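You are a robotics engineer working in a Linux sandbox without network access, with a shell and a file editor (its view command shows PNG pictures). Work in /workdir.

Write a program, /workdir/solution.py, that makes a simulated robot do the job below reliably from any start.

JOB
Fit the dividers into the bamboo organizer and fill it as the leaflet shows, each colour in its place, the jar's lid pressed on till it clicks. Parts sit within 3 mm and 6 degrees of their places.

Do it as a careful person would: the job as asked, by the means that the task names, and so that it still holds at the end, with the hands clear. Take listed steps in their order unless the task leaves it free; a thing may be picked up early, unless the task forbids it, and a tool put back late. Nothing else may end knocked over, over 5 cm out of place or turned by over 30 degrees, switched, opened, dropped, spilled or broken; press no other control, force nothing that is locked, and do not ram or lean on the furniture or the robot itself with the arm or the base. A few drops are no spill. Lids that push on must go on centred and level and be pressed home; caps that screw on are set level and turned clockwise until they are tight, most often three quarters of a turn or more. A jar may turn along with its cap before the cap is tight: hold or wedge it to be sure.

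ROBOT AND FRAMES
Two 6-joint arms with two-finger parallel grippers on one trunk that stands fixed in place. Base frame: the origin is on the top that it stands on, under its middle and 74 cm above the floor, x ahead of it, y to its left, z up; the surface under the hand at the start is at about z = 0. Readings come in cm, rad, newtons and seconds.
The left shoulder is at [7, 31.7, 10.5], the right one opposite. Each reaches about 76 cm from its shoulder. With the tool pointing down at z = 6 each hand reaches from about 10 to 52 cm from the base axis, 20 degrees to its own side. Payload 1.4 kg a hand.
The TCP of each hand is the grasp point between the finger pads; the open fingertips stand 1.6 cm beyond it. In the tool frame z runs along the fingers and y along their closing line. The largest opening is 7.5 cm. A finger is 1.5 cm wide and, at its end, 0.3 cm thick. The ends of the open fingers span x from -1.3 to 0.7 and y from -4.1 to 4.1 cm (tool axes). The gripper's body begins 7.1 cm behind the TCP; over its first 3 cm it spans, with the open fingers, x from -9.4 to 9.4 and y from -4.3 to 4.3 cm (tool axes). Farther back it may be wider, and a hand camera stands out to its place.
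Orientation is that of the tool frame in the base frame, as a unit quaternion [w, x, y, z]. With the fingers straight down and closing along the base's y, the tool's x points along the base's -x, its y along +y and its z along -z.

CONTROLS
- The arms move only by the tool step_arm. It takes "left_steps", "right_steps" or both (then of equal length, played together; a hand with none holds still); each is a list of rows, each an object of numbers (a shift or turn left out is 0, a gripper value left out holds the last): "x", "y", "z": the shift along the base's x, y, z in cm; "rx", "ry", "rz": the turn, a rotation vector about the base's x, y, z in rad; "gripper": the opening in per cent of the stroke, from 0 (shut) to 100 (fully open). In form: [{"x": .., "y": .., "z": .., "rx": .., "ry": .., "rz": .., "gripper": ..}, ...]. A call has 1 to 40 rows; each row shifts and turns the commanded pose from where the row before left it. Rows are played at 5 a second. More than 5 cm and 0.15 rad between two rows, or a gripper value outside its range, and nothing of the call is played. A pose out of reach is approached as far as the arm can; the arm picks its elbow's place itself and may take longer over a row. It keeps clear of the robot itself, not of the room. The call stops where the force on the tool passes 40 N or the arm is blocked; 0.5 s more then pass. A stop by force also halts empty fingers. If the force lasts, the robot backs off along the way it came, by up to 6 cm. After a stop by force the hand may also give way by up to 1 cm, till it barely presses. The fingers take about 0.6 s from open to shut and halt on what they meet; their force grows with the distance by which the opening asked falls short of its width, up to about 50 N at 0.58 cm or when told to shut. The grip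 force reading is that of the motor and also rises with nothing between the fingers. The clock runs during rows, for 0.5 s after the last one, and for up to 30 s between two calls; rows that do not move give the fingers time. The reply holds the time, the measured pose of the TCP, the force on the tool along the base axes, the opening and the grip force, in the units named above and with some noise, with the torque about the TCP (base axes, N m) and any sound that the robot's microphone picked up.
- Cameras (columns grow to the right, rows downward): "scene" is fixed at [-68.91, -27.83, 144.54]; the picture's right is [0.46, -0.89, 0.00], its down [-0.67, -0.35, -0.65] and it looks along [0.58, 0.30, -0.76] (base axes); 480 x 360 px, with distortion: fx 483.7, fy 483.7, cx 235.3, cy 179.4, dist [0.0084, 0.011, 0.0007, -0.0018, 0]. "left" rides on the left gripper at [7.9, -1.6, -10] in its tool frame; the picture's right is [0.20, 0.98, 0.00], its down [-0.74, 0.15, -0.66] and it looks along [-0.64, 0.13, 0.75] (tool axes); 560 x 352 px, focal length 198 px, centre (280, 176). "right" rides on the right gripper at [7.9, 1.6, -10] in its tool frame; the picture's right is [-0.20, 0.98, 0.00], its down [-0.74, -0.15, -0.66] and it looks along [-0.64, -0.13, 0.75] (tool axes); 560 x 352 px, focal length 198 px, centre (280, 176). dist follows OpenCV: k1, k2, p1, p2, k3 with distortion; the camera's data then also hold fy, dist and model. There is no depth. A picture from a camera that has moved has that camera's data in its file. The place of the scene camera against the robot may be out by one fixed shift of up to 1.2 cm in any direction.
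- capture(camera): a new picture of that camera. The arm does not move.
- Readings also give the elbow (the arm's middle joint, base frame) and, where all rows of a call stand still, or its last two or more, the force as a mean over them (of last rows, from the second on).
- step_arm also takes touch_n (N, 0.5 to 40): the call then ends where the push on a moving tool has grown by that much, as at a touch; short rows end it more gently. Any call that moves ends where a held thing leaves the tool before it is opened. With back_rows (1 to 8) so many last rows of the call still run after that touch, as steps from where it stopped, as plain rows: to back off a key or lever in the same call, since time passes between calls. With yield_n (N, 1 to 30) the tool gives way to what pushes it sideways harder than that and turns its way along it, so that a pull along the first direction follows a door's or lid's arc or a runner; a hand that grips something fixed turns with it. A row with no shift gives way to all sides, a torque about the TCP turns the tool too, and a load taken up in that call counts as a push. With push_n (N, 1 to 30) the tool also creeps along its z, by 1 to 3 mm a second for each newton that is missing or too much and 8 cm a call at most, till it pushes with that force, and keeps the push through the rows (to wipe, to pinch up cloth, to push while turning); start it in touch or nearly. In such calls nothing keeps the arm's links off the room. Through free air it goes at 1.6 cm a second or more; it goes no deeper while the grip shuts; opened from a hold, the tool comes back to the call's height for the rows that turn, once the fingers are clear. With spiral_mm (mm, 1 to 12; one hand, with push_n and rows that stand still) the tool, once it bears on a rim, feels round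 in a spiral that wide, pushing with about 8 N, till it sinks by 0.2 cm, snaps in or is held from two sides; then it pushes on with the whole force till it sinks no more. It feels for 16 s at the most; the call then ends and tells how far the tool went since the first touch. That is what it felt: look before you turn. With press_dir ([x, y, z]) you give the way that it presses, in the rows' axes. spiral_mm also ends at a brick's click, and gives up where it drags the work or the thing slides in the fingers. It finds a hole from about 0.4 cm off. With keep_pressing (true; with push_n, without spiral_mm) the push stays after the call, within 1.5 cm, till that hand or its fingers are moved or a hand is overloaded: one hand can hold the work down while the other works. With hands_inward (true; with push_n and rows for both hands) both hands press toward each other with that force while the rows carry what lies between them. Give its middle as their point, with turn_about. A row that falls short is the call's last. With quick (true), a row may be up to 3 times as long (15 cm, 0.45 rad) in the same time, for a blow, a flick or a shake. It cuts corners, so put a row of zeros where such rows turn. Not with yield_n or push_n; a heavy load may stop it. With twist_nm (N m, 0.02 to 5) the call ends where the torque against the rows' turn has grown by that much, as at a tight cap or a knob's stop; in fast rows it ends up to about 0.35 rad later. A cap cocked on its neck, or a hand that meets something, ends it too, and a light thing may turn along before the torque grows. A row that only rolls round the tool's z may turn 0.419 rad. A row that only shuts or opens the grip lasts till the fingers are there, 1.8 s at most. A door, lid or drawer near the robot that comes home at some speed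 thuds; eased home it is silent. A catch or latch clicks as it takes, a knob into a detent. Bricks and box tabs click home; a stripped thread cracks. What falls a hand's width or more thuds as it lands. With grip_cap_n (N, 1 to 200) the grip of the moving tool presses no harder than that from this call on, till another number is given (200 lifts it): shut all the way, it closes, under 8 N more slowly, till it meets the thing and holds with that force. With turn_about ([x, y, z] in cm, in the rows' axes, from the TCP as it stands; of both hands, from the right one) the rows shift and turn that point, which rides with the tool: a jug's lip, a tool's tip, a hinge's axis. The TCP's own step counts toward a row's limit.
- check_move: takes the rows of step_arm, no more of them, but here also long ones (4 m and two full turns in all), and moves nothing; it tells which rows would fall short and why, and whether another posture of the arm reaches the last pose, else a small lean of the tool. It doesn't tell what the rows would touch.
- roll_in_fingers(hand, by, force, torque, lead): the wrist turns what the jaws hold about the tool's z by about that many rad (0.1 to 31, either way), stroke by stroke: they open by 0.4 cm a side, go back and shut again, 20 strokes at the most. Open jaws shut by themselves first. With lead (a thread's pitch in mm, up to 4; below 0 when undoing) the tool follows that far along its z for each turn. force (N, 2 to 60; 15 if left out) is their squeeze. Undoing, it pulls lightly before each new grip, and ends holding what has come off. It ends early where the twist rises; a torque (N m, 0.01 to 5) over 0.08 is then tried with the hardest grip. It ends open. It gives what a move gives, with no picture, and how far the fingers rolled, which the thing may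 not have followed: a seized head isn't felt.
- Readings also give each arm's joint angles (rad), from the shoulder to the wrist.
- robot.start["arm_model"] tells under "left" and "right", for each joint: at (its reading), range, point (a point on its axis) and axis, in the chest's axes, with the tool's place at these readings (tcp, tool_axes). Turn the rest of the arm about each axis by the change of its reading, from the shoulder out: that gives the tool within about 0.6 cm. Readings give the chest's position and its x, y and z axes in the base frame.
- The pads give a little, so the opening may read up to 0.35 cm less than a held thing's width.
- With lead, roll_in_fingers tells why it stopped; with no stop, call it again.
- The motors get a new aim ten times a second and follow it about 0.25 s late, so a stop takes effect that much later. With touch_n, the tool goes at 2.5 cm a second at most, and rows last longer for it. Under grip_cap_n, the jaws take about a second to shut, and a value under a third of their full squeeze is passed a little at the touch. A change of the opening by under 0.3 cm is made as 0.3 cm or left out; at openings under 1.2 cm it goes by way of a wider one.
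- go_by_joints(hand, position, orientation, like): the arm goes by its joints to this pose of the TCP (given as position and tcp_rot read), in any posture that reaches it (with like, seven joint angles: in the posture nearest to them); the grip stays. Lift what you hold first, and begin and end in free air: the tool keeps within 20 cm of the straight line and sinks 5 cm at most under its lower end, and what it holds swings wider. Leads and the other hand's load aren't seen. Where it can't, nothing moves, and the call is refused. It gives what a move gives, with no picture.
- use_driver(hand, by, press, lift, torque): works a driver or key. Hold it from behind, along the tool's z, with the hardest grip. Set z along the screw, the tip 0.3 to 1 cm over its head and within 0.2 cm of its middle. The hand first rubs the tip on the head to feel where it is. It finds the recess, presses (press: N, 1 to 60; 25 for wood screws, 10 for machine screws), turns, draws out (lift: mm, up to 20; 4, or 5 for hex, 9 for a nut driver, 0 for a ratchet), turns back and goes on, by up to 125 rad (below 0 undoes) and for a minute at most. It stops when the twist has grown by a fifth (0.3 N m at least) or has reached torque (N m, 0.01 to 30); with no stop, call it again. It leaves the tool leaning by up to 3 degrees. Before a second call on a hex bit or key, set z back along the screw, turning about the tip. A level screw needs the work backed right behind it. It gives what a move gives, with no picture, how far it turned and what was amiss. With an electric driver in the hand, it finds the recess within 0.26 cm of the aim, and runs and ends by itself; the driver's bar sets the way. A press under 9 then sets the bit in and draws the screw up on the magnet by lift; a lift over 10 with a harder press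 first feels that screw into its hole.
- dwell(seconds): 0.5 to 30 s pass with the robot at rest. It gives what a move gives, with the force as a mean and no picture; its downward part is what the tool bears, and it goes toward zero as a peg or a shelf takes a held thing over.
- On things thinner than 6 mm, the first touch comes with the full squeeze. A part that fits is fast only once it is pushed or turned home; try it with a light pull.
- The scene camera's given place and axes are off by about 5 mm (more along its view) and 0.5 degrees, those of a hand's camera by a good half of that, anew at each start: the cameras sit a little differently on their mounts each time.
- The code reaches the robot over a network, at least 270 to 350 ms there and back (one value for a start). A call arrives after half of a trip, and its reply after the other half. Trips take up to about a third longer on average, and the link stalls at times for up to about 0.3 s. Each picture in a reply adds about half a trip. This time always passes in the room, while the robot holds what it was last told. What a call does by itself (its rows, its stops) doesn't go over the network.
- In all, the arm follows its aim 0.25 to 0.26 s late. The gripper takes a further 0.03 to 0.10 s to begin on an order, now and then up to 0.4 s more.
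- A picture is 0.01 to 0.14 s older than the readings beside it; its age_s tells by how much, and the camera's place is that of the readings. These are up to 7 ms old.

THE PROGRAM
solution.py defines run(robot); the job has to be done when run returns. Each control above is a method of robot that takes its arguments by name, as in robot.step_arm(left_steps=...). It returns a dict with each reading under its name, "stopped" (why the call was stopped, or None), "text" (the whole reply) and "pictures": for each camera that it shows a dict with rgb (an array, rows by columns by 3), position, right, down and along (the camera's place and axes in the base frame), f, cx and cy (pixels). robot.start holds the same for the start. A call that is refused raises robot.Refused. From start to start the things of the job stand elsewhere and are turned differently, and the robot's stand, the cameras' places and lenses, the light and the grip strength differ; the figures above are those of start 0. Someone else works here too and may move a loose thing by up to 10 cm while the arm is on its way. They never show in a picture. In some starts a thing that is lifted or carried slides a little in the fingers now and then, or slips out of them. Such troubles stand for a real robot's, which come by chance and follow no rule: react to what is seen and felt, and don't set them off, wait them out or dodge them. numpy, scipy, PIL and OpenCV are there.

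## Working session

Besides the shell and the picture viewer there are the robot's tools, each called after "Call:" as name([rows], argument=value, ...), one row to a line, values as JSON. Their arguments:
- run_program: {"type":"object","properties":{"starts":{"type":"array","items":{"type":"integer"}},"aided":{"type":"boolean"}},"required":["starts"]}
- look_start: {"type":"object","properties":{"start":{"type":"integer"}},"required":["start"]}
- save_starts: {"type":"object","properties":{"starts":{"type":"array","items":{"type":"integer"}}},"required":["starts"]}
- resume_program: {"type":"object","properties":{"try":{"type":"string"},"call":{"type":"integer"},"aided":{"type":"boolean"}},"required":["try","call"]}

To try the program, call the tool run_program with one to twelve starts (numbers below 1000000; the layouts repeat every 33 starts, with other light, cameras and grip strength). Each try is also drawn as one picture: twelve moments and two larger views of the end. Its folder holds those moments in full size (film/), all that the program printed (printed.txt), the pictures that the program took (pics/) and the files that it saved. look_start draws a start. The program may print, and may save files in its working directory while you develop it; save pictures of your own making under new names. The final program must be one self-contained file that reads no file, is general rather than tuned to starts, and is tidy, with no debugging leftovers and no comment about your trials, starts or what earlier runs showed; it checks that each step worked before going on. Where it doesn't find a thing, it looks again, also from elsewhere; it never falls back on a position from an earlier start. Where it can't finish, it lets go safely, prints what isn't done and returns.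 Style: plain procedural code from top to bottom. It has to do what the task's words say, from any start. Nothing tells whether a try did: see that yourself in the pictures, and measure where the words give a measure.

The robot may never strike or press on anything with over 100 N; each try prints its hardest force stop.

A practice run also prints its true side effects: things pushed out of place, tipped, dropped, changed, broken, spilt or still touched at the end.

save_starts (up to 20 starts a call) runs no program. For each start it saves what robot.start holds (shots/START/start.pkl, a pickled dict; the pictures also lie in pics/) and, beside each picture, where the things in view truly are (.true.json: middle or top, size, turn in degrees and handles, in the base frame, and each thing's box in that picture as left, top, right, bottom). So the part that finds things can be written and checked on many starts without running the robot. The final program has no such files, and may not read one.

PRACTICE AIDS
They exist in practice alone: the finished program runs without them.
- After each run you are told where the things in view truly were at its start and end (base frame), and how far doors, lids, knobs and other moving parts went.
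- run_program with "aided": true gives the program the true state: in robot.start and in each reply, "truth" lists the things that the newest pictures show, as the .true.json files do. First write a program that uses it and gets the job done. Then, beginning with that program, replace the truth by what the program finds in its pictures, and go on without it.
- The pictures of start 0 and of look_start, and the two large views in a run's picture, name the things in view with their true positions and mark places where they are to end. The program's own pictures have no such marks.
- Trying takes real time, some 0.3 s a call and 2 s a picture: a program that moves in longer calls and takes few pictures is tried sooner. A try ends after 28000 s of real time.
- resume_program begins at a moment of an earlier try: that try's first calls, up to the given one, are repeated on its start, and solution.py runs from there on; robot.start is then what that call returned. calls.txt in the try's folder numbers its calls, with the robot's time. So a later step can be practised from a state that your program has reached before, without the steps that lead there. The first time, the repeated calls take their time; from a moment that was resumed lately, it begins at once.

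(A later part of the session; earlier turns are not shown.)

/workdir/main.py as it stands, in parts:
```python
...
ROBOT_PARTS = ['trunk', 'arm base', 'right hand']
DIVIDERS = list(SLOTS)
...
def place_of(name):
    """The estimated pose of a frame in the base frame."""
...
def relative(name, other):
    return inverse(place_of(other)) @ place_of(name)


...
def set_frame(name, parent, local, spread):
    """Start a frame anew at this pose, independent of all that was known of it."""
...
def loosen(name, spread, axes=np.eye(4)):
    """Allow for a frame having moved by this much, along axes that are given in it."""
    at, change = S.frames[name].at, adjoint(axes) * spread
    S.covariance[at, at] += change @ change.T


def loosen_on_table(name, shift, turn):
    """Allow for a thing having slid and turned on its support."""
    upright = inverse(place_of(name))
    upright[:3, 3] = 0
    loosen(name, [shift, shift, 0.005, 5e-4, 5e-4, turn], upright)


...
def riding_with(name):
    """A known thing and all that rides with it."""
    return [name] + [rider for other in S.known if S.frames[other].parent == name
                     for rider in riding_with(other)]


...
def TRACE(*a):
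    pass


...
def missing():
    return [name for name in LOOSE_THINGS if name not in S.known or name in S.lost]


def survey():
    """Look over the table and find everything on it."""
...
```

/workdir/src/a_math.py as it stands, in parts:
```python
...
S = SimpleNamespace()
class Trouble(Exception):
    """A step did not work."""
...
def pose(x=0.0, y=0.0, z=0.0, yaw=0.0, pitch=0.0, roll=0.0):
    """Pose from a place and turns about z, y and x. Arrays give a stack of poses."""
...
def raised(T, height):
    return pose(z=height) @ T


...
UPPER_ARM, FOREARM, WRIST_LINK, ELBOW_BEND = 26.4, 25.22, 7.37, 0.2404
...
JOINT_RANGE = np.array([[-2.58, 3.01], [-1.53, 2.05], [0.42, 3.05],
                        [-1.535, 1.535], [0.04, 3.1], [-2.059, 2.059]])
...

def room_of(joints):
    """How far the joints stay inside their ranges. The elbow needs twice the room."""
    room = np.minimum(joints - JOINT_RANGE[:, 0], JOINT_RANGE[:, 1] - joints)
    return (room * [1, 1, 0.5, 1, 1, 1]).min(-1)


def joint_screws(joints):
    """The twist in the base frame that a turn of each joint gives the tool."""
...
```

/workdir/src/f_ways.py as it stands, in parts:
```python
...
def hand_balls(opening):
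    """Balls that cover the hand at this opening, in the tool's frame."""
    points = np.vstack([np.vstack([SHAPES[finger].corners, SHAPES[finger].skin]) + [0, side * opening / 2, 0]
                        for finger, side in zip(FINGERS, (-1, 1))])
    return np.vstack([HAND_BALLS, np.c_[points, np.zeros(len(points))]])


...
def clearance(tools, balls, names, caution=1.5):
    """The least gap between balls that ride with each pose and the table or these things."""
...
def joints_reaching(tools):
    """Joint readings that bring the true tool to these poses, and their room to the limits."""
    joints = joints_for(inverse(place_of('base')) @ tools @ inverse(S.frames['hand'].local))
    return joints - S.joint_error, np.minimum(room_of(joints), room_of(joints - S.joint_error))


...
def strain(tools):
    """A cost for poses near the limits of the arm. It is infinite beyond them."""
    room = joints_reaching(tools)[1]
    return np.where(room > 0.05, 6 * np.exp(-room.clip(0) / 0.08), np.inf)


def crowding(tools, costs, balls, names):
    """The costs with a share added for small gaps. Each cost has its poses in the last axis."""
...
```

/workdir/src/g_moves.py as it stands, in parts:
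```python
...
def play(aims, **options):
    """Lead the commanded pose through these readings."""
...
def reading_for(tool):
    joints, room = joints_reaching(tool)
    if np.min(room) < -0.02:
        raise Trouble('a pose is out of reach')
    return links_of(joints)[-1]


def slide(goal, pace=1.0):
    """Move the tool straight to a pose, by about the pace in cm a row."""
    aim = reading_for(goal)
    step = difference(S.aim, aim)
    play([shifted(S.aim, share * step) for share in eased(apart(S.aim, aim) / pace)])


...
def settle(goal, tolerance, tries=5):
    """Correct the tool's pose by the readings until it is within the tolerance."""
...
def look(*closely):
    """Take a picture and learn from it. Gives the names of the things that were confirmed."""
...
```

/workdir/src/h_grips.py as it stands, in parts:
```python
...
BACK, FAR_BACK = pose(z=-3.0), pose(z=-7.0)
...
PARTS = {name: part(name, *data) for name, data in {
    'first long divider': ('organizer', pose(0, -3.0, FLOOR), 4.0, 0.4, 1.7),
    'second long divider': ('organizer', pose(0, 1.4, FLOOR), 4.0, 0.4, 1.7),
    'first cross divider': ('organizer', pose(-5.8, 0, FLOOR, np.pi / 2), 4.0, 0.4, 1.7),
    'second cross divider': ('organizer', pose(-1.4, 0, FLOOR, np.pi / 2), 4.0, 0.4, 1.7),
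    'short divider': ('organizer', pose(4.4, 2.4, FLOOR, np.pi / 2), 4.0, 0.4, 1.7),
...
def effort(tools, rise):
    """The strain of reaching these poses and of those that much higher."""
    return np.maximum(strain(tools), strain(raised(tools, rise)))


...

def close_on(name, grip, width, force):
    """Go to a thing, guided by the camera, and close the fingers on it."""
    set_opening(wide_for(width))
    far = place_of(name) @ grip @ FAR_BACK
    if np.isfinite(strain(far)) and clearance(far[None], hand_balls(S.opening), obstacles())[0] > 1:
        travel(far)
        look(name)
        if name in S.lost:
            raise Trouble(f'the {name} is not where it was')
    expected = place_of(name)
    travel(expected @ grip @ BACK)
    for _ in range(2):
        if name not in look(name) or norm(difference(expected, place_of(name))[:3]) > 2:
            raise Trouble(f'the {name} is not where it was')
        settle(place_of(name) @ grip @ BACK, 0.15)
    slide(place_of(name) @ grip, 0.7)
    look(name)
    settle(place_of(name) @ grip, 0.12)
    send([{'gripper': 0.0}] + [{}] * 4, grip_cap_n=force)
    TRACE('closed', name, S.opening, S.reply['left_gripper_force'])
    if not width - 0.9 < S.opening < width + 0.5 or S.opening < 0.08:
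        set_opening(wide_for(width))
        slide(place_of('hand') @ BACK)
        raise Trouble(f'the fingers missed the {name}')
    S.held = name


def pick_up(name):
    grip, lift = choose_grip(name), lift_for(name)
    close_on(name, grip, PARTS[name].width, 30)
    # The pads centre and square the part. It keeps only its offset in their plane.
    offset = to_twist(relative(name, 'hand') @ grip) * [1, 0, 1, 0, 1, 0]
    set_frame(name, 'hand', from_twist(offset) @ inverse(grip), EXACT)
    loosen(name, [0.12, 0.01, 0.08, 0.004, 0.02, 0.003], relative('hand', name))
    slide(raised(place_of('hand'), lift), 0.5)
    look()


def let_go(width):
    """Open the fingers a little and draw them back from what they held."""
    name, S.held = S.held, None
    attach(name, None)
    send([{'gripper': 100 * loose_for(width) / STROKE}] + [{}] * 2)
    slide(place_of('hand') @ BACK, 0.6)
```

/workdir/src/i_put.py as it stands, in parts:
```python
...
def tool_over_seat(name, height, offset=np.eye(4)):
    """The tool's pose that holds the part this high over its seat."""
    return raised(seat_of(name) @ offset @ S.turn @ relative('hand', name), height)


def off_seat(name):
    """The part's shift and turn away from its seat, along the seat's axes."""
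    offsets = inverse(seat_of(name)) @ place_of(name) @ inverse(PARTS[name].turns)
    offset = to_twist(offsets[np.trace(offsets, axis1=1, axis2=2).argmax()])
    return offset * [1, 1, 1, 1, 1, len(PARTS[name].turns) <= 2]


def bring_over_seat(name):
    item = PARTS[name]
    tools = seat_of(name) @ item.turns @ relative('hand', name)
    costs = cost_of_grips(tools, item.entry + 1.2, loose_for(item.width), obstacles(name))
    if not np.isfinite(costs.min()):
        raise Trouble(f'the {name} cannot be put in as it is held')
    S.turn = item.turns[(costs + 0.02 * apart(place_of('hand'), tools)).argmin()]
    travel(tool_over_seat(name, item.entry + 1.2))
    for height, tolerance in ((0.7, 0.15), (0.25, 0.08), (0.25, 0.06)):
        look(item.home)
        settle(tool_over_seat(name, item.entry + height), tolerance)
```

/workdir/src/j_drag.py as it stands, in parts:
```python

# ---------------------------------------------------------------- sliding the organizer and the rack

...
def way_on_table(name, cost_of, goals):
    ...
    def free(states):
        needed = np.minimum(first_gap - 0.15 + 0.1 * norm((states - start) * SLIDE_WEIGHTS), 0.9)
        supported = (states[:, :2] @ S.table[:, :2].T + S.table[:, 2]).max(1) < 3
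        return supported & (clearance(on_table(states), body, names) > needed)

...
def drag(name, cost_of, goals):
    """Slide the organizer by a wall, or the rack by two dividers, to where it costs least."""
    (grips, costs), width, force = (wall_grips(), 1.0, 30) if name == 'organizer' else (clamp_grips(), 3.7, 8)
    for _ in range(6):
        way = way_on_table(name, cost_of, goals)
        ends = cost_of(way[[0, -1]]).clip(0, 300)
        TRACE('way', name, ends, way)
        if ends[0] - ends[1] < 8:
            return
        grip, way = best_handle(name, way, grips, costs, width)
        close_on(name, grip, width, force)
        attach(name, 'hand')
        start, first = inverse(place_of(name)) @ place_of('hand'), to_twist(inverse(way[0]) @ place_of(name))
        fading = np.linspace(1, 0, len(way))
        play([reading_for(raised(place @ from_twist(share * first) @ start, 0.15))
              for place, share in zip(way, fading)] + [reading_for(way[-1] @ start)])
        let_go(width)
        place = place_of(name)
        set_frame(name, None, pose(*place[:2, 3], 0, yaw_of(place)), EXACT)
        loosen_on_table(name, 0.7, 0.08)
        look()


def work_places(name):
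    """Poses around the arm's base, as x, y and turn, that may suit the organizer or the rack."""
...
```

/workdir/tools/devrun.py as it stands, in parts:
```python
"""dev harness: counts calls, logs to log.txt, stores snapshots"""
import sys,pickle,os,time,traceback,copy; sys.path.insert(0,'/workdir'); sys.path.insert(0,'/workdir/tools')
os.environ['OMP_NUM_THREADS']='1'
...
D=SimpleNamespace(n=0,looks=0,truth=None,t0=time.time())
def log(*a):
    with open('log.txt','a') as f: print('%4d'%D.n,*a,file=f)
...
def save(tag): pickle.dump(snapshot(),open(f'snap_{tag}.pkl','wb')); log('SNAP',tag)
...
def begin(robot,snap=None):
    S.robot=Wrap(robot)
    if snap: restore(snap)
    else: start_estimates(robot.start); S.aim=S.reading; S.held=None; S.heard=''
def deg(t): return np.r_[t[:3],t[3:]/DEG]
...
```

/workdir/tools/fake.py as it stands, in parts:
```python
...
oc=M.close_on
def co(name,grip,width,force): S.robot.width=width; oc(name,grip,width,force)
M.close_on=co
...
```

View /workdir/v/a.png

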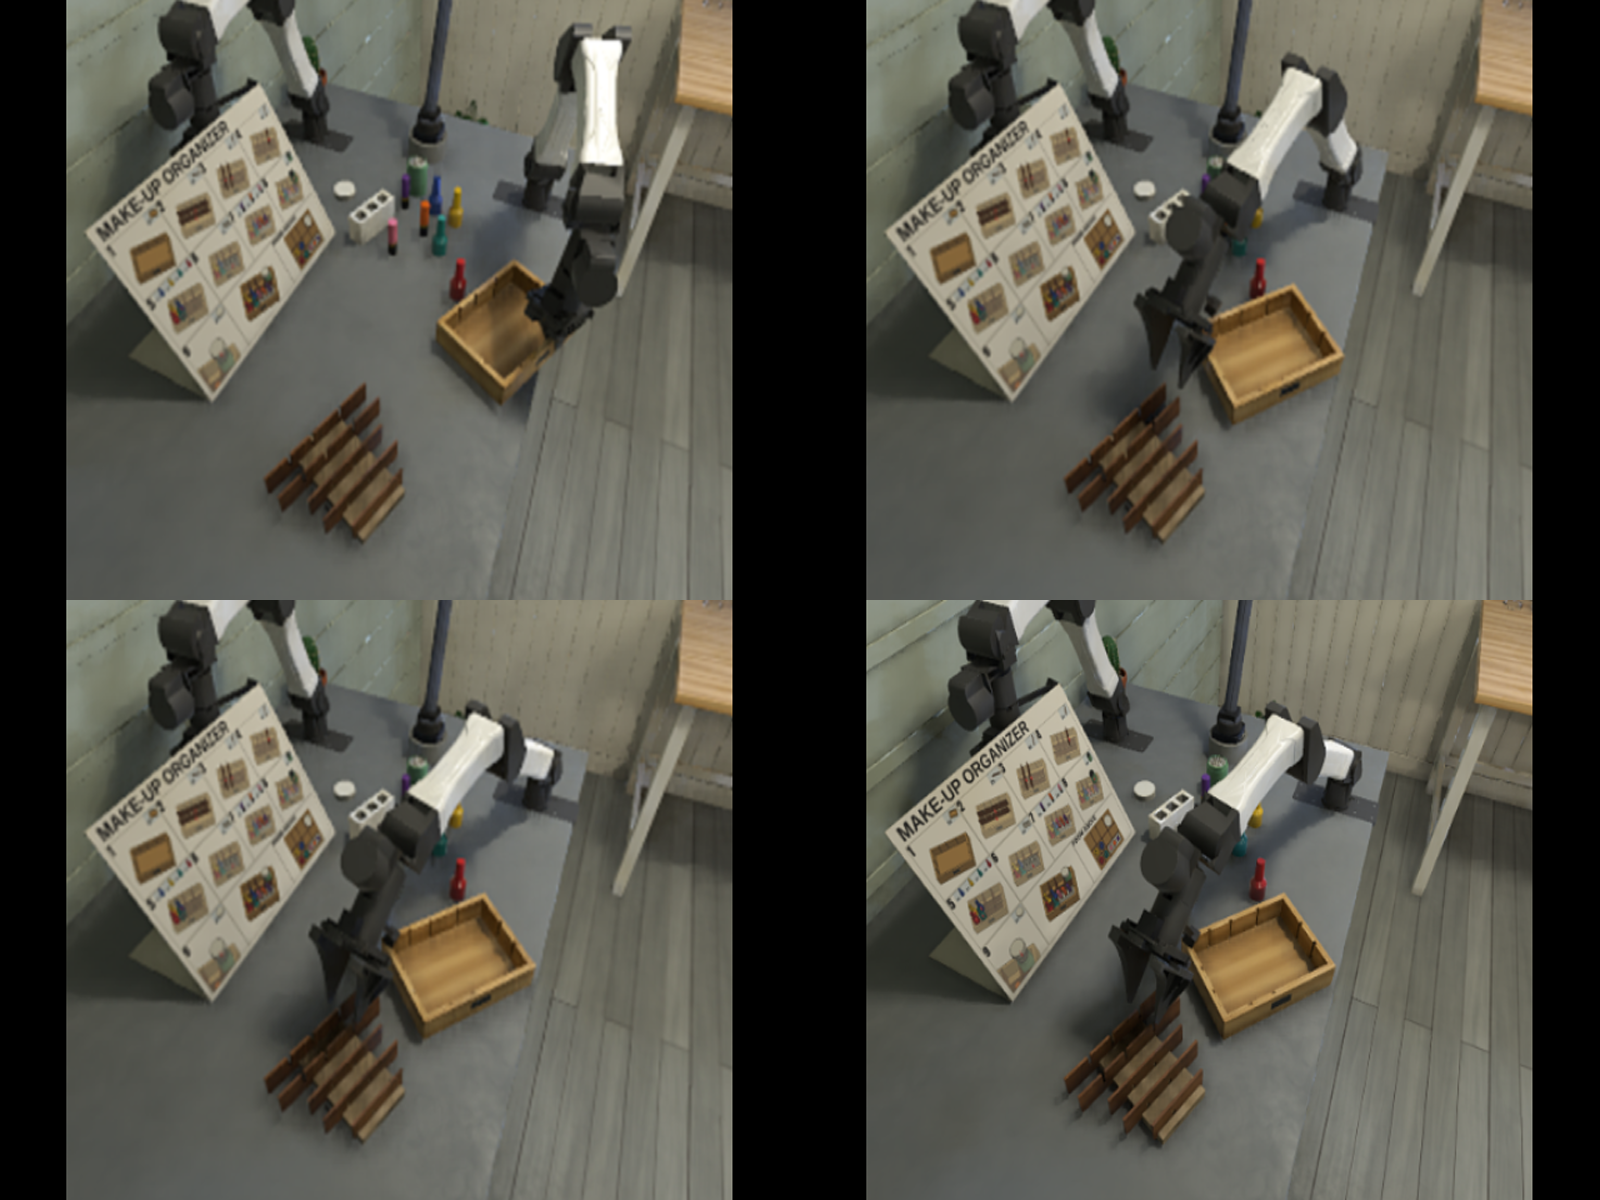

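```bash
cd /workdir && export OMP_NUM_THREADS=1 OPENBLAS_NUM_THREADS=1 && cat > tools/ed.py <<'E'
def sub(p,old,new,count=1):
    p='/workdir/src/'+p; s=open(p).read(); assert s.count(old)>=1,('NOT FOUND',old[:60]); assert count!=1 or s.count(old)==1,('MANY',old[:60]); open(p,'w').write(s.replace(old,new))
def fn(p,name,new):
    """replace a top-level function"""
    import re
    p='/workdir/src/'+p; s=open(p).read(); m=re.search(r'^def %s\(.*?(?=^\S|\Z)'%name,s[:],re.S|re.M)
    a=s.index('def %s('%name); b=re.search(r'\n\n\n(?=\S)',s[a:]); b=a+b.start()+1 if b else len(s)
    open(p,'w').write(s[:a]+new.strip('\n')+'\n'+s[b:] if new.strip() else s[:a]+s[b+2:])
E
python3 - <<'E'
import sys; sys.path.insert(0,'/workdir/tools')
from ed import *
fn('f_ways.py','obstacles','''
def obstacles(leaving_out=None):
    left_out = riding_with(leaving_out) if leaving_out else []
    return [name for name in S.known + ROBOT_PARTS if name not in left_out]
''')
fn('a_math.py','room_of','''
def room_of(joints):
    """How far the joints stay inside their ranges. For the elbow, 1 cm of reach counts as 0.1."""
    room = np.minimum(joints - JOINT_RANGE[:, 0], JOINT_RANGE[:, 1] - joints)
    spare_reach = 6.45 * np.square((joints[..., 2] - ELBOW_BEND).clip(0)) - 0.21
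    return np.minimum(room.min(-1), spare_reach / 10)
''')
sub('g_moves.py','np.min(room) < -0.02','np.min(room) < -0.01')
fn('h_grips.py','cost_of_grips','''
def ways_to_and_from(tools, rise):
    """The poses on the way to these tool poses from behind, and on the way up from them."""
    return np.stack([tools @ BACK, tools @ pose(z=-1.5), tools, raised(tools, rise / 2), raised(tools, rise)], -3)


def cost_of_grips(tools, rise, opening, names):
    costs = np.maximum(effort(tools, rise), strain(tools @ BACK))
    return crowding(ways_to_and_from(tools, rise), costs, hand_balls(opening), names)
''')
sub('h_grips.py','def close_on(name, grip, width, force):','def close_on(name, grip, width, force, rise):')
sub('h_grips.py','''    slide(place_of(name) @ grip, 0.7)
''','''    ways = ways_to_and_from(place_of(name) @ grip, rise)
    if joints_reaching(ways)[1].min() < 0.01 or clearance(ways, hand_balls(S.opening), obstacles()).min() < 0:
        raise Trouble(f'the grip on the {name} does not suit any more')
    slide(place_of(name) @ grip, 0.7)
''')
sub('h_grips.py','PARTS[name].width, 30)','PARTS[name].width, 30, lift)')
sub('j_drag.py','close_on(name, grip, width, force)','close_on(name, grip, width, force, 0.3)')
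sub('j_drag.py','.max(1) < 3','.max(1) < 1')
s=open('/workdir/src/i_put.py').read()+'''

def wiggle(rows, size):
    """Offsets that sweep to and fro: lengthwise, crosswise and about the upright axis."""
    phase = S.reply['t'] * 5 + np.arange(rows)
    size = size * np.minimum(1, np.arange(rows)[::-1] / 2)
    return pose(0.17 * size * np.sin(0.8 * phase), 0.1 * size * np.sin(1.13 * phase), 0,
                0.008 * size * np.sin(0.61 * phase))


def lower(name, bottom):
    """Lower the part with a light push, wiggling where it may catch. Tells if it got down."""
    item = PARTS[name]
    catches = [item.entry] + [2.0] * (name in DIVIDERS[2:]) if name in DIVIDERS else []
    aim = height = off_seat(name)[2]
    stalls = 0
    while height > bottom + 0.08 or aim > bottom + 0.01:
        tight = stalls or any(catch - 0.55 < height < catch + 0.35 for catch in catches)
        limit = max([bottom - 0.2 * (stalls > 0)] + [catch + 0.15 for catch in catches if aim > catch + 0.2])
        before, aim = aim, max(aim - (0.2 if tight else 0.6), height - (0.45 if tight else 0.7), limit)
        rows = 12 if tight else 4
        offsets = wiggle(rows, bool(tight) * (1 + 0.25 * stalls))
        play([reading_for(tool_over_seat(name, z, offset))
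              for z, offset in zip(np.linspace(before, aim, rows + 1)[1:], offsets)])
        height = off_seat(name)[2]
        stalls = stalls + 1 if height - aim > 0.25 or aim <= bottom + 0.01 else 0
        TRACE('lower', name, np.array([aim, height, stalls]), np.array(S.reply['left_contact_force']))
        if stalls > 6:
            return False
    return True


def put_in(name):
    item = PARTS[name]
    for _ in range(4):
        bring_over_seat(name)
        TRACE('over', name, off_seat(name), None)
        if name in DIVIDERS:
            done = lower(name, 0)
        elif lower(name, 0.45):
            look(item.home)
            settle(tool_over_seat(name, 0.3), 0.08)
            done = lower(name, -0.05)
        else:
            done = False
        if done:
            let_go(item.width)
            set_frame(name, item.home, item.place @ S.turn, [0.15, 0.15, 0.15, 0.02, 0.02, 0.02])
            return
        slide(tool_over_seat(name, item.entry + 1.2), 0.4)
        loosen(name, [0.4, 0.02, 0.3, 0.005, 0.15, 0.005], relative('hand', name))
        loosen_on_table('organizer', 0.2, 0.02)
        look(item.home)
    raise Trouble(f'the {name} does not go in')
'''
open('/workdir/src/i_put.py','w').write(s)
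E
sed -i 's/def co(name,grip,width,force): S.robot.width=width; oc(name,grip,width,force)/def co(name,grip,width,*a): S.robot.width=width; oc(name,grip,width,*a)/' tools/fake.py
cat > solution.py <<'E'
import sys; sys.path.insert(0,'/workdir/tools')
from devrun import *
def run(robot):
    begin(robot)
    try:
        survey(); log('missing',missing()); save('survey')
        for k,c in (('organizer',organizer_cost),('rack',rack_cost)):
            drag(k,c,work_places(k)); save(k)
        for name in PARTS:
            pick_up(name); put_in(name)
            loosen_on_table('organizer',0.15,0.015); look(name); log('RESULT',name,deg(off_seat(name))); save(name.replace(' ','_'))
    except Exception: log(traceback.format_exc())
    log('time',time.time()-D.t0)
E
python3 build.py; cd tools; timeout 570 python3 fake.py
```

```text
0 [org 14/14 c0 t0] r34 az-12 h-0 c7 r46 az21 h43 c0 2s
1 [org 10/10 c0 t0] [org 22/22 c1 t0] r38 az-22 h-43 c7 r54 az10 h28 c5 3s
2 [org 24/25 c3 t16] [org 3/3 c1 t16] r47 az-28 h-40 c59 [rac 10/19 c6 t53] [rac 9/9 c5 t38] r59 az-7 h5 c2 st4.5 4s
3 [org 22/22 c1 t32] r48 az-35 h-40 c41 [rac 20/20 c5 t53] r58 az-8 h-1 c0 st4.5 2s
4 [org 19/19 c1 t16] r40 az-31 h-34 c48 [rac 14/20 c6 t53] [rac 6/6 c4 t46] r59 az-15 h-1 c0 4s
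5 [org 22/22 c1 t0] r44 az-29 h-46 c54 [rac 2/21 c11 t53] [rac 6/20 c6 t53] [rac 13/13 c7 t53] [rac 4/4 c4 t38] r59 az-12 h-2 c3 st4.3 4s
6 [org 27/27 c0 t0] r38 az-19 h-38 c8 r56 az11 h23 c7 2s
7 [org 13/13 c0 t0] r31 az-15 h9 c6 r52 az20 h20 c0 2s
8 [org 26/26 c2 t16] r48 az-39 h-32 c61 !!! there is no grip for sliding the rack 3s
9 [org 11/11 c0 t0] r33 az-12 h13 c26 [rac 5/5 c2 t25] r50 az15 h42 c0 3s
10 [org 40/40 c1 t16] r34 az-1 h-45 c40 [rac 18/18 c13 t53] r58 az-12 h-1 c0 3s
11 [org 11/11 c0 t0] r34 az-12 h4 c7 r50 az22 h-4 c0 2s
12 [org 11/11 c0 t0] r31 az-5 h10 c25 [rac 2/2 c3 t25] r54 az16 h23 c0 sh4.3 2s
13 [org 25/25 c0 t0] r34 az-21 h-25 c19 [rac 15/15 c11 t38] r54 az6 h25 c0 2s
14 [org 5/5 c0 t0] r44 az-32 h29 c80 !!! there is no grip for sliding the rack 3s
15 [org 25/25 c0 t0] r34 az-16 h-25 c9 [rac 8/8 c3 t38] r51 az14 h37 c0 2s
16 [org 30/30 c2 t16] r43 az-7 h-28 c55 [rac 20/27 c12 t53] [rac 5/5 c3 t46] r59 az-27 h0 c0 !!! there is no grip for the short divider 3s
17 [org 24/24 c0 t0] r32 az-17 h-5 c6 [rac 3/3 c3 t25] r56 az16 h15 c0 2s
18 [org 15/15 c0 t0] r32 az-8 h5 c6 r49 az26 h33 c0 2s
19 [org 45/45 c3 t16] r43 az-4 h-39 c49 !!! there is no grip for sliding the rack 3s
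20 [org 25/25 c0 t0] r36 az-18 h-13 c7 [rac 5/5 c3 t38] r54 az14 h27 c0 3s
21 [org 24/24 c0 t0] r31 az-15 h-18 c4 r54 az21 h2 c0 2s
22 [org 18/18 c1 t0] r43 az-31 h-30 c42 [rac 22/22 c13 t53] r58 az-10 h3 c0 3s
23 [org 10/10 c0 t0] r33 az-13 h10 c9 r51 az19 h3 c0 2s
24 [org 29/29 c0 t0] r33 az-20 h-10 c7 r54 az12 h33 c7 2s
25 [org 10/10 c0 t0] r33 az-12 h8 c7 r51 az25 h27 c0 2s
26 [org 23/23 c0 t0] r37 az-15 h-20 c8 r55 az17 h28 c6 2s
27 [org 23/23 c0 t0] r37 az-15 h-26 c7 [rac 8/8 c3 t38] r53 az17 h31 c0 2s
28 [org 26/26 c0 t0] r32 az-19 h-22 c15 [rac 3/3 c2 t25] r53 az10 h27 c0 3s
29 [org 18/18 c0 t0] r33 az-14 h1 c7 r48 az19 h49 c0 2s
30 [org 12/12 c0 t0] r32 az-9 h11 c25 r52 az14 h12 c0 3s
31 [org 30/30 c0 t0] r38 az-18 h-42 c6 r55 az13 h28 c6 2s
32 [org 17/17 c0 t0] r36 az-20 h14 c16 [rac 10/10 c4 t25] r50 az10 h38 c0 2s
```

Call:
run_program(starts=[0,1,7,13])

```text
start 0: the program ran to its end; ended at 457 s after 268 calls; force stops 0; side effects: divider cross1 is still touched; picture: runs/013_start0/film.png
truly, at the start (base frame, cm): bamboo organizer middle [37.6, 23.8, 2.3], turned -140.0 degrees; long divider middle [54.5, 43.6, 2.5], turned -116.0 degrees; long divider middle [51.4, 45.1, 2.5], turned -116.0 degrees; cross divider middle [48.4, 46.6, 2.5], turned -116.0 degrees; cross divider middle [45.3, 48.2, 2.5], turned -116.0 degrees; short divider middle [42.3, 49.7, 2.5], turned -116.0 degrees; red nail polish middle [23.8, 16.1, 4.0], turned -125.0 degrees; teal nail polish middle [16.8, 20.5, 4.0], turned -149.0 degrees; yellow nail polish middle [16.3, 12.1, 4.0], turned -99.0 degrees; blue nail polish middle [5.7, 14.2, 4.0], turned -109.0 degrees; lipstick stand middle [34.3, -2.1, 2.7], turned -130.0 degrees; pink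 lipstick middle [30.7, 9.7, 3.6], turned -105.0 degrees; orange lipstick middle [33.2, 4.3, 3.6], turned -163.0 degrees; purple lipstick middle [24.0, 9.4, 3.6], turned -108.0 degrees; cotton swab jar middle [14.4, -2.9, 3.5], turned -101.0 degrees; jar lid middle [25.6, -10.8, 0.7], turned -157.0 degrees
truly, at the end (base frame, cm): bamboo organizer middle [37.2, 23.5, 2.3], turned -173.0 degrees; long divider middle [37.4, 22.1, 2.5], turned -174.0 degrees; long divider middle [36.9, 26.5, 2.5], turned -173.0 degrees; cross divider middle [38.8, 23.3, 8.0], turned -83.0 degrees; cross divider middle [43.0, 24.1, 2.5], turned -84.0 degrees; short divider middle [42.2, 49.7, 2.5], turned -116.0 degrees; red nail polish middle [23.8, 16.1, 4.0], turned -125.0 degrees; teal nail polish middle [16.8, 20.5, 4.0], turned -149.0 degrees; yellow nail polish middle [16.3, 12.1, 4.0], turned -99.0 degrees; blue nail polish middle [5.7, 14.2, 4.0], turned -109.0 degrees; lipstick stand middle [34.3, -2.1, 2.7], turned -130.0 degrees; pink lipstick middle [30.7, 9.7, 3.6], turned -105.0 degrees; orange lipstick middle [33.2, 4.3, 3.6], turned -163.0 degrees; purple lipstick middle [24.0, 9.4, 3.6], turned -108.0 degrees; cotton swab jar middle [14.4, -2.9, 3.5], turned -101.0 degrees; jar lid middle [25.6, -10.8, 0.7], turned -157.0 degrees

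start 1: the program ran to its end; ended at 195 s after 123 calls; force stops 0; side effects: none; picture: runs/013_start1/film.png
truly, at the start (base frame, cm): bamboo organizer middle [42.3, 19.9, 2.3], turned -139.0 degrees; long divider middle [63.4, 33.6, 2.5], turned -142.0 degrees; long divider middle [61.4, 36.3, 2.5], turned -142.0 degrees; cross divider middle [59.3, 39.0, 2.5], turned -142.0 degrees; cross divider middle [57.2, 41.7, 2.5], turned -142.0 degrees; short divider middle [55.1, 44.4, 2.5], turned -142.0 degrees; red nail polish middle [29.0, 26.2, 4.0], turned -131.0 degrees; teal nail polish middle [16.4, 26.1, 4.0], turned -149.0 degrees; yellow nail polish middle [24.4, 15.4, 4.0], turned -133.0 degrees; blue nail polish middle [9.7, 12.8, 4.0], turned -122.0 degrees; lipstick stand middle [30.3, 3.9, 2.7], turned -127.0 degrees; pink lipstick middle [24.2, 24.3, 3.6], turned -144.0 degrees; orange lipstick middle [23.8, 6.8, 3.6], turned -145.0 degrees; purple lipstick middle [20.6, 1.1, 3.6], turned -165.0 degrees; cotton swab jar middle [12.9, -4.2, 3.5], turned -142.0 degrees; jar lid middle [20.4, -7.7, 0.7], turned -127.0 degrees
truly, at the end (base frame, cm): bamboo organizer middle [42.2, 20.0, 2.3], turned -139.0 degrees; long divider middle [43.1, 18.9, 2.5], turned -139.0 degrees; long divider middle [40.2, 22.2, 2.5], turned -138.0 degrees; cross divider middle [59.2, 39.1, 2.5], turned -142.0 degrees; red nail polish middle [29.0, 26.2, 4.0], turned -131.0 degrees; teal nail polish middle [16.4, 26.1, 4.0], turned -149.0 degrees; yellow nail polish middle [24.4, 15.4, 4.0], turned -133.0 degrees; blue nail polish middle [9.7, 12.8, 4.0], turned -122.0 degrees; lipstick stand middle [30.3, 3.9, 2.7], turned -127.0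 degrees; pink lipstick middle [24.2, 24.3, 3.6], turned -144.0 degrees; orange lipstick middle [23.8, 6.8, 3.6], turned -145.0 degrees; purple lipstick middle [20.6, 1.1, 3.6], turned -165.0 degrees; cotton swab jar middle [12.9, -4.2, 3.5], turned -142.0 degrees; jar lid middle [20.4, -7.7, 0.7], turned -127.0 degrees; cactus middle [29.3, -44.9, 8.1], turned -135.0 degrees; leaflet middle [63.0, 1.1, 13.3], turned -122.0 degrees

start 7: the program ran to its end; ended at 553 s after 337 calls; force stops 0; side effects: none; picture: runs/013_start7/film.png
truly, at the start (base frame, cm): bamboo organizer middle [37.3, 25.1, 2.3], turned -144.0 degrees; long divider middle [59.5, 42.5, 2.5], turned -140.0 degrees; long divider middle [57.3, 45.1, 2.5], turned -140.0 degrees; cross divider middle [55.1, 47.7, 2.5], turned -140.0 degrees; cross divider middle [52.9, 50.3, 2.5], turned -140.0 degrees; short divider middle [50.7, 52.9, 2.5], turned -140.0 degrees; red nail polish middle [19.3, 20.3, 4.0], turned -110.0 degrees; teal nail polish middle [19.9, 11.9, 4.0], turned -154.0 degrees; yellow nail polish middle [15.1, 6.4, 4.0], turned -155.0 degrees; blue nail polish middle [11.7, -7.1, 4.0], turned -107.0 degrees; lipstick stand middle [34.2, 1.2, 2.7], turned -138.0 degrees; pink lipstick middle [30.1, 10.7, 3.6], turned -143.0 degrees; orange lipstick middle [16.1, 15.1, 3.6], turned -140.0 degrees; purple lipstick middle [19.0, 1.4, 3.6], turned -113.0 degrees; cotton swab jar middle [26.6, 3.3, 3.5], turned -127.0 degrees; jar lid middle [23.5, -7.0, 0.7], turned -116.0 degrees
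truly, at the end (base frame, cm): bamboo organizer middle [35.7, 21.9, 2.3], turned 175.0 degrees; long divider middle [35.6, 20.5, 2.5], turned 175.0 degrees; long divider middle [35.9, 24.9, 2.5], turned 175.0 degrees; cross divider middle [37.1, 21.7, 2.5], turned -95.0 degrees; cross divider middle [41.5, 21.4, 2.5], turned -95.0 degrees; short divider middle [31.1, 19.9, 2.5], turned -95.0 degrees; red nail polish middle [43.9, 26.5, 4.5], turned -116.0 degrees; teal nail polish middle [19.9, 11.9, 4.0], turned -154.0 degrees; yellow nail polish middle [15.1, 6.4, 4.0], turned -155.0 degrees; blue nail polish middle [11.7, -7.1, 4.0], turned -107.0 degrees; lipstick stand middle [34.2, 1.2, 2.7], turned -138.0 degrees; pink lipstick middle [30.1, 10.7, 3.6], turned -143.0 degrees; orange lipstick middle [16.1, 15.1, 3.6], turned -140.0 degrees; cactus middle [29.3, -44.9, 8.1], turned -135.0 degrees; divider rack middle [55.1, 47.7, 0.9], turned -140.0 degrees; leaflet middle [52.7, -4.0, 13.3], turned -143.0 degrees

start 13: the program ran to its end; ended at 351 s after 199 calls; force stops 0; side effects: divider long1 is still touched; picture: runs/013_start13/film.png
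truly, at the start (base frame, cm): bamboo organizer middle [37.5, 24.9, 2.3], turned -145.0 degrees; long divider middle [71.5, 32.5, 2.5], turned -101.0 degrees; long divider middle [68.2, 33.1, 2.5], turned -101.0 degrees; cross divider middle [64.8, 33.7, 2.5], turned -101.0 degrees; cross divider middle [61.5, 34.4, 2.5], turned -101.0 degrees; short divider middle [58.2, 35.0, 2.5], turned -101.0 degrees; teal nail polish middle [16.2, 21.3, 4.0], turned -124.0 degrees; yellow nail polish middle [9.3, 10.2, 4.0], turned -147.0 degrees; blue nail polish middle [16.7, 9.2, 4.0], turned -152.0 degrees; lipstick stand middle [29.3, 4.0, 2.7], turned -130.0 degrees; pink lipstick middle [29.4, 11.0, 3.6], turned -137.0 degrees; orange lipstick middle [34.8, 2.2, 3.6], turned -123.0 degrees; purple lipstick middle [12.2, 14.8, 3.6], turned -100.0 degrees; cotton swab jar middle [13.3, -3.1, 3.5], turned -120.0 degrees; jar lid middle [23.4, -10.3, 0.7], turned -129.0 degrees; cactus middle [29.3, -44.9, 8.1], turned -135.0 degrees
truly, at the end (base frame, cm): bamboo organizer middle [32.3, 22.9, 2.3], turned 175.0 degrees; long divider middle [30.8, 21.9, 6.5], turned 175.0 degrees; long divider middle [32.5, 25.9, 2.5], turned 175.0 degrees; cross divider middle [58.7, 38.9, 2.5], turned -150.0 degrees; cross divider middle [57.1, 41.7, 2.5], turned -150.0 degrees; short divider middle [55.3, 44.8, 2.5], turned -150.0 degrees; red nail polish middle [24.8, 35.0, 4.0], turned -145.0 degrees; teal nail polish middle [16.2, 21.3, 4.0], turned -124.0 degrees; yellow nail polish middle [9.3, 10.2, 4.0], turned -147.0 degrees; blue nail polish middle [16.7, 9.2, 4.0], turned -152.0 degrees; lipstick stand middle [29.3, 4.0, 2.7], turned -130.0 degrees; pink lipstick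 middle [29.4, 11.0, 3.6], turned -137.0 degrees; orange lipstick middle [34.8, 2.2, 3.6], turned -123.0 degrees; purple lipstick middle [12.2, 14.8, 3.6], turned -100.0 degrees; cotton swab jar middle [13.3, -3.1, 3.5], turned -120.0 degrees; jar lid middle [23.4, -10.3, 0.7], turned -129.0 degrees
```

```bash
cd /workdir/runs && for s in 0 1 7 13; do echo == $s; cut -c1-170 013_start$s/log.txt | grep -v '^  *\(File\|[~^]\)' | grep -v 'SNAP\|lower\|flip\| way\|handle\|grip \|closed' | tail -40; done
```

```text
== 0
  22 missing []
  73 over first long divider [-0.07 -0.05  4.34 -0.    0.   -0.  ] None
  86 RESULT first long divider [ 0.   -0.02  0.03 -0.36 -0.19  0.2 ]
 124 over second long divider [-0.03  0.05  4.23  0.    0.    0.  ] None
 137 RESULT second long divider [ 0.02 -0.01 -0.06  0.25  0.4  -0.16]
 169 over first cross divider [-0.02 -0.05  4.21 -0.    0.   -0.  ] None
 201 over first cross divider [ 0.08 -0.03  4.23 -0.    0.    0.  ] None
 216 RESULT first cross divider [ 0.06 -0.03 -0.02  0.05  0.5   0.05]
 251 over second cross divider [-0.02 -0.04  4.22 -0.   -0.   -0.  ] None
 268 Traceback (most recent call last):
    pick_up(name); put_in(name)
    bring_over_seat(name)
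    raise Trouble(f'the {name} cannot be put in as it is held')
main.Trouble: the second cross divider cannot be put in as it is held

 268 time 415.7186336517334
== 1
  22 missing []
  58 over first long divider [-0.08  0.1   4.33  0.01  0.   -0.  ] None
  72 RESULT first long divider [ 0.03 -0.02 -0.1  -0.31  0.65 -0.31]
 110 over second long divider [ 0.03 -0.02  4.25  0.   -0.    0.  ] None
 123 RESULT second long divider [ 0.05  0.01 -0.1   0.1   0.58 -0.38]
 123 Traceback (most recent call last):
    pick_up(name); put_in(name)
    grip, lift = choose_grip(name), lift_for(name)

 123 time 159.83613538742065
== 7
  22 missing []
  77 over first long divider [ 0.05 -0.    4.14  0.   -0.   -0.  ] None
  89 RESULT first long divider [ 0.09 -0.01 -0.09  0.13  0.89 -0.36]
 118 over second long divider [ 0.07 -0.11  4.17 -0.   -0.01  0.  ] None
 130 RESULT second long divider [ 0.06 -0.03 -0.09  0.1   0.83 -0.17]
 166 over first cross divider [ 0.1   0.06  4.21 -0.   -0.   -0.  ] None
 181 RESULT first cross divider [ 0.04  0.03 -0.01  0.63  0.32  0.09]
 220 over second cross divider [-0.02 -0.08  4.2  -0.01 -0.    0.  ] None
 235 RESULT second cross divider [-0.01  0.    0.    0.34 -0.17  0.05]
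 271 over short divider [ 0.06 -0.01  4.28  0.   -0.    0.  ] None
 286 RESULT short divider [ 0.  0.  0. -0. -0.  0.]
 319 over red polish [-0.07 -0.05  4.28 -0.    0.    0.  ] None
 336 RESULT red polish [ 0.24 -0.06 -0.14  0.13  0.33 -0.  ]
 337 Traceback (most recent call last):
    pick_up(name); put_in(name)
    close_on(name, grip, PARTS[name].width, 30, lift)
    travel(far)

 337 time 511.88578724861145
== 13
  22 missing []
  99 over first long divider [ 0.04  0.01  4.23 -0.   -0.    0.  ] None
 112 RESULT first long divider [ 0.04 -0.02  0.04 -0.07  0.42  0.14]
 149 over second long divider [ 0.1   0.14  4.24 -0.   -0.   -0.  ] None
 182 over second long divider [-0.06  0.02  4.34  0.01  0.    0.  ] None
 199 Traceback (most recent call last):
    pick_up(name); put_in(name)
    bring_over_seat(name)
    raise Trouble(f'the {name} cannot be put in as it is held')
main.Trouble: the second long divider cannot be put in as it is held

 199 time 282.667605638504
```

```bash
cd /workdir/runs && f() { awk -v a=$2 -v b=$3 '$1>=a && $1<=b' 013_start$1/log.txt | sed 's/first /1/; s/second /2/; s/ divider//' | cut -c1-130; }; f 0 137 268; echo; f 13 22 199 | grep -v 'lower 1long'; echo; f 1 22 23; tail -5 013_start1/log.txt; f 7 286 337;  tail -8 013_start7/log.txt
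```

```text
 137 RESULT 2long [ 0.02 -0.01 -0.06  0.25  0.4  -0.16]
 137 SNAP second_long_divider
 137 grip 1cross cost 2.5 [-0.6  -0.    3.78] tilt 8
 150 closed 1cross 0.32 31.5
 169 over 1cross [-0.02 -0.05  4.21 -0.    0.   -0.  ] None
 170 lower 1cross [4.15 3.96 0.  ] [0.8 0.1 0.4]
 171 lower 1cross [3.95 3.82 0.  ] [-0.7  1.   1.1]
 172 lower 1cross [3.75 3.66 0.  ] [ 0.  -0.6  1.4]
 173 lower 1cross [3.55 3.36 0.  ] [0.8 0.1 2. ]
 174 lower 1cross [2.95 2.97 0.  ] [-1.2 -0.3  1.8]
 175 lower 1cross [2.35 2.41 0.  ] [0.  1.2 3.9]
 176 lower 1cross [2.15 2.29 0.  ] [ 0.5  1.7 12.1]
 177 lower 1cross [1.95 2.24 1.  ] [ 0.2  1.  14.8]
 178 lower 1cross [1.79 2.19 2.  ] [ 0.2  1.4 15. ]
 179 lower 1cross [1.74 2.16 3.  ] [-0.3  1.5 15.9]
 180 lower 1cross [1.71 2.14 4.  ] [-2.5  1.6 14.4]
 181 lower 1cross [1.69 2.16 5.  ] [ 0.1  0.6 13. ]
 182 lower 1cross [1.71 2.1  6.  ] [-0.4  2.7 16.5]
 183 lower 1cross [1.65 2.03 7.  ] [-2.   4.5 11. ]
 201 over 1cross [ 0.08 -0.03  4.23 -0.    0.    0.  ] None
 202 lower 1cross [4.15 3.94 0.  ] [ 0.3 -1.   0.1]
 203 lower 1cross [3.95 3.79 0.  ] [-1.   0.7  0.4]
 204 lower 1cross [3.75 3.46 0.  ] [-1.2  0.8 -0.6]
 205 lower 1cross [3.55 3.14 0.  ] [ 0.7  0.  -0.5]
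 206 lower 1cross [2.95 2.63 0.  ] [-0.5  0.5  0.1]
 207 lower 1cross [2.35 2.14 0.  ] [-0.6 -0.1 -0.4]
 208 lower 1cross [2.15 1.85 0.  ] [ 0.7  0.6 -0.3]
 209 lower 1cross [1.95 1.6  0.  ] [-1.2  0.6 -0.1]
 210 lower 1cross [1.75 1.18 0.  ] [ 1.2  0.1 -0.7]
 211 lower 1cross [1.15 0.82 0.  ] [0.5 0.3 0. ]
 212 lower 1cross [0.55 0.29 0.  ] [ 1.1 -0.3 -0.5]
 213 lower 1cross [ 0.  -0.1  1. ] [ 1.  -0.7  3.5]
 216 RESULT 1cross [ 0.06 -0.03 -0.02  0.05  0.5   0.05]
 216 SNAP first_cross_divider
 216 grip 2cross cost 2.0 [-0.51 -0.    3.8 ] tilt 16
 235 closed 2cross 0.32 31.1
 251 over 2cross [-0.02 -0.04  4.22 -0.   -0.   -0.  ] None
 252 lower 2cross [4.15 3.92 0.  ] [-1.3 -0.1 -0.2]
 253 lower 2cross [3.95 3.7  0.  ] [ 0.6 -0.5  3.1]
 254 lower 2cross [3.75 3.45 0.  ] [0.1 1.1 2.6]
 255 lower 2cross [3.55 3.26 0.  ] [ 1.2 -0.1  2.2]
 256 lower 2cross [2.95 2.8  0.  ] [0.  1.  1.4]
 257 lower 2cross [2.35 2.25 0.  ] [ 1.   0.8 10. ]
 258 lower 2cross [2.15 2.17 0.  ] [-1.1  1.3 11.6]
 259 lower 2cross [1.95 2.08 0.  ] [-0.2  0.9 17.6]
 260 lower 2cross [1.75 2.04 1.  ] [-1.3  0.9 16.9]
 261 lower 2cross [1.59 1.96 2.  ] [ 0.   1.  16.5]
 262 lower 2cross [1.51 1.88 3.  ] [-0.7  0.  22.1]
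 263 lower 2cross [1.43 1.82 4.  ] [-0.8  1.1 24.6]
 264 lower 2cross [1.37 1.71 5.  ] [-1.4  2.  21.2]
 265 lower 2cross [1.26 1.52 6.  ] [-0.6  0.2 21.3]
 266 lower 2cross [1.07 1.39 7.  ] [-1.6  1.6 22. ]
 268 Traceback (most recent call last):
 268 time 415.7186336517334

  22 flip [616.37 464.5 ]
  22 missing []
  22 SNAP survey
  22 way organizer [300.    24.47] r32 az-9 h44 -> r26 az-14 h7
  22 handle organizer [19.   19.    0.35] [ 0.1 -7.7  3.9] tilt 0
  37 closed organizer 0.99 34.1
  41 way organizer [25.34 19.62] r26 az-14 h9 -> r25 az-18 h5
  41 SNAP organizer
  41 way rack [300.   0.] r59 az4 h75 -> r54 az10 h21
  41 handle rack [17.  17.  11.9] [-1.48 -5.2   3.91] tilt 46
  59 closed rack 3.2 7.7
  63 way rack [0. 0.] r54 az10 h19 -> r54 az10 h19
  63 SNAP rack
  63 grip 1long cost 1.7 [ 1.06 -0.    3.77] tilt 32
  82 closed 1long 0.32 32.9
  99 over 1long [ 0.04  0.01  4.23 -0.   -0.    0.  ] None
 112 RESULT 1long [ 0.04 -0.02  0.04 -0.07  0.42  0.14]
 112 SNAP first_long_divider
 112 grip 2long cost 2.6 [ 6.98 -0.    3.8 ] tilt 24
 128 closed 2long 0.32 26.6
 149 over 2long [ 0.1   0.14  4.24 -0.   -0.   -0.  ] None
 150 lower 2long [4.15 3.98 0.  ] [0.5 0.5 0.5]
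 151 lower 2long [3.95 3.82 0.  ] [ 0.2 -0.1  1.4]
 152 lower 2long [3.75 3.65 0.  ] [0.3 1.  3.9]
 153 lower 2long [3.55 3.54 0.  ] [-0.8  0.2  7.7]
 154 lower 2long [3.35 3.5  0.  ] [-1.   0.2 11.4]
 155 lower 2long [3.15 3.24 0.  ] [-3.2 -0.1 14.1]
 156 lower 2long [2.55 2.97 1.  ] [-3.4  2.  18.2]
 157 lower 2long [2.52 2.92 2.  ] [-0.8  0.6 15. ]
 158 lower 2long [2.47 2.85 3.  ] [-4.9  0.6 16.7]
 159 lower 2long [2.4  2.84 4.  ] [-4.3  0.1 16.1]
 160 lower 2long [2.39 2.78 5.  ] [-4.3  2.1 16.3]
 161 lower 2long [2.33 2.91 6.  ] [-2.6  0.3 13.2]
 162 lower 2long [2.46 2.86 7.  ] [-3.1  0.4  9.6]
 182 over 2long [-0.06  0.02  4.34  0.01  0.    0.  ] None
 183 lower 2long [4.15 3.92 0.  ] [ 0.3 -0.2  0.2]
 184 lower 2long [3.95 3.76 0.  ] [ 0.8 -0.8  0.3]
 185 lower 2long [3.75 3.43 0.  ] [ 0.2 -0.6 -0.1]
 186 lower 2long [3.15 3.14 0.  ] [-3.3  0.5  9.9]
 187 lower 2long [2.55 3.22 1.  ] [-4.   1.9 16.1]
 188 lower 2long [2.77 3.41 2.  ] [-0.5  0.9  5.2]
 189 lower 2long [2.96 3.34 3.  ] [ 0.6 -0.5  4.6]
 190 lower 2long [2.89 3.08 0.  ] [ 0.3 -0.4  4.7]
 191 lower 2long [2.38 2.95 1.  ] [-0.8  0.1  7.2]
 192 lower 2long [2.5  3.05 2.  ] [ 1.7 -0.2  5.7]
 193 lower 2long [2.6  3.03 3.  ] [2.7 0.3 2.9]
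 194 lower 2long [2.58 2.97 4.  ] [ 1.1 -0.3  0.9]
 195 lower 2long [2.52 3.04 5.  ] [-0.4 -0.7  3.5]
 196 lower 2long [2.59 2.99 6.  ] [1.4 0.7 2.3]
 197 lower 2long [2.54 2.97 7.  ] [ 0.8 -1.   1.9]
 199 Traceback (most recent call last):
 199 time 282.667605638504

  22 flip [755.68 545.32]
  22 missing []
  22 SNAP survey
  22 way organizer [300. 300.] r37 az-15 h55 -> r37 az-15 h55
  22 SNAP organizer
  22 way rack [0. 0.] r54 az9 h27 -> r54 az9 h27
  22 SNAP rack
  22 grip 1long cost 1.4 [ 0.46 -0.    3.77] tilt 32
  File "/workdir/main.py", line 1293, in choose_grip
    raise Trouble(f'there is no grip for the {name}')
main.Trouble: there is no grip for the first cross divider

 123 time 159.83613538742065
 286 RESULT short [ 0.  0.  0. -0. -0.  0.]
 286 SNAP short_divider
 286 grip red polish cost 0.5 [-0.28  0.07  6.7 ] tilt 16
 303 closed red polish 1.66 28.8
 319 over red polish [-0.07 -0.05  4.28 -0.    0.    0.  ] None
 320 lower red polish [3.68 3.46 0.  ] [ 0.5  0.  -0.1]
 321 lower red polish [3.08 3.   0.  ] [-1.1  0.4 -0.8]
 322 lower red polish [2.48 2.43 0.  ] [0.6 1.3 0.6]
 323 lower red polish [1.88 1.83 0.  ] [-1.   0.5  0. ]
 324 lower red polish [1.28 1.2  0.  ] [-0.3 -0.1  0.1]
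 325 lower red polish [0.68 0.61 0.  ] [-0.4 -0.3 -0.1]
 326 lower red polish [0.45 0.35 1.  ] [ 0.6 -0.3 -0.7]
 333 lower red polish [-0.05 -0.13  1.  ] [ 0.7  0.3 -0.1]
 336 RESULT red polish [ 0.24 -0.06 -0.14  0.13  0.33 -0.  ]
 336 SNAP red_polish
 336 grip teal polish cost 0.5 [0.07 0.28 6.7 ] tilt 16
 337 Traceback (most recent call last):
 337 time 511.88578724861145
    ~~~~~~^^^^^
  File "/workdir/main.py", line 1164, in travel
    way = way_to(goal)
  File "/workdir/main.py", line 1115, in way_to
    raise Trouble('there is no free way')
main.Trouble: there is no free way

 337 time 511.88578724861145
```

```bash
cd /workdir/tools && export OMP_NUM_THREADS=1 OPENBLAS_NUM_THREADS=1 && ls ../runs/013_start0/look_0[12]* | sed 's/.*look_0*//; s/.pkl//' | tr '\n' ' '; python3 see.py 013_start0 137 163 185 216 k=3 crop=150,0,430,190 raw=1 n=2 closely=organizer
```

```text
100 108 110 113 119 137 140 143 146 152 154 158 164 185 187 190 196 216 219 221 226 231 237 239 242 246 268 137 seen ['organizer', 'rack'] lost set()Traceback (most recent call last):
  File "/workdir/tools/see.py", line 16, in <module>
    v,tr=replay(sys.argv[1],c,o['closely'].split(',') if 'closely' in o else ()); k=float(o.get('k',1)); k=int(k); crop=eval(o.get('crop','(0,0,560,280)'))
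         ~~~~~~^^^^^^^^^^^^^^^^^^^^^^^^^^^^^^^^^^^^^^^^^^^^^^^^^^^^^^^^^^^^^^^^^
  File "/workdir/tools/see.py", line 7, in replay
    p,tr=load(run,call); S.robot=SimpleNamespace(capture=lambda camera:{'pictures':{'left':p}})
         ~~~~^^^^^^^^^^
  File "/workdir/tools/see.py", line 5, in load
    d,p,tr=pickle.load(open(f'/workdir/runs/{run}/look_{call:04d}.pkl','rb')); d.pop('calls'); d.pop('looks'); vars(S).update(d); return p,tr
                       ~~~~^^^^^^^^^^^^^^^^^^^^^^^^^^^^^^^^^^^^^^^^^^^^^^^^^
FileNotFoundError: [Errno 2] No such file or directory: '/workdir/runs/013_start0/look_0163.pkl'
```

```bash
cd /workdir/tools && export OMP_NUM_THREADS=1 OPENBLAS_NUM_THREADS=1 && python3 see.py 013_start0 137 164 185 216 k=3 crop=150,0,430,150 raw=1 n=2 closely=organizer
```

```text
137 seen ['organizer', 'rack'] lost set()
164 seen ['first cross divider', 'organizer', 'rack', 'teal polish'] lost set()
185 seen ['first cross divider', 'organizer', 'rack', 'teal polish'] lost set()
216 seen ['organizer', 'rack'] lost set()
```

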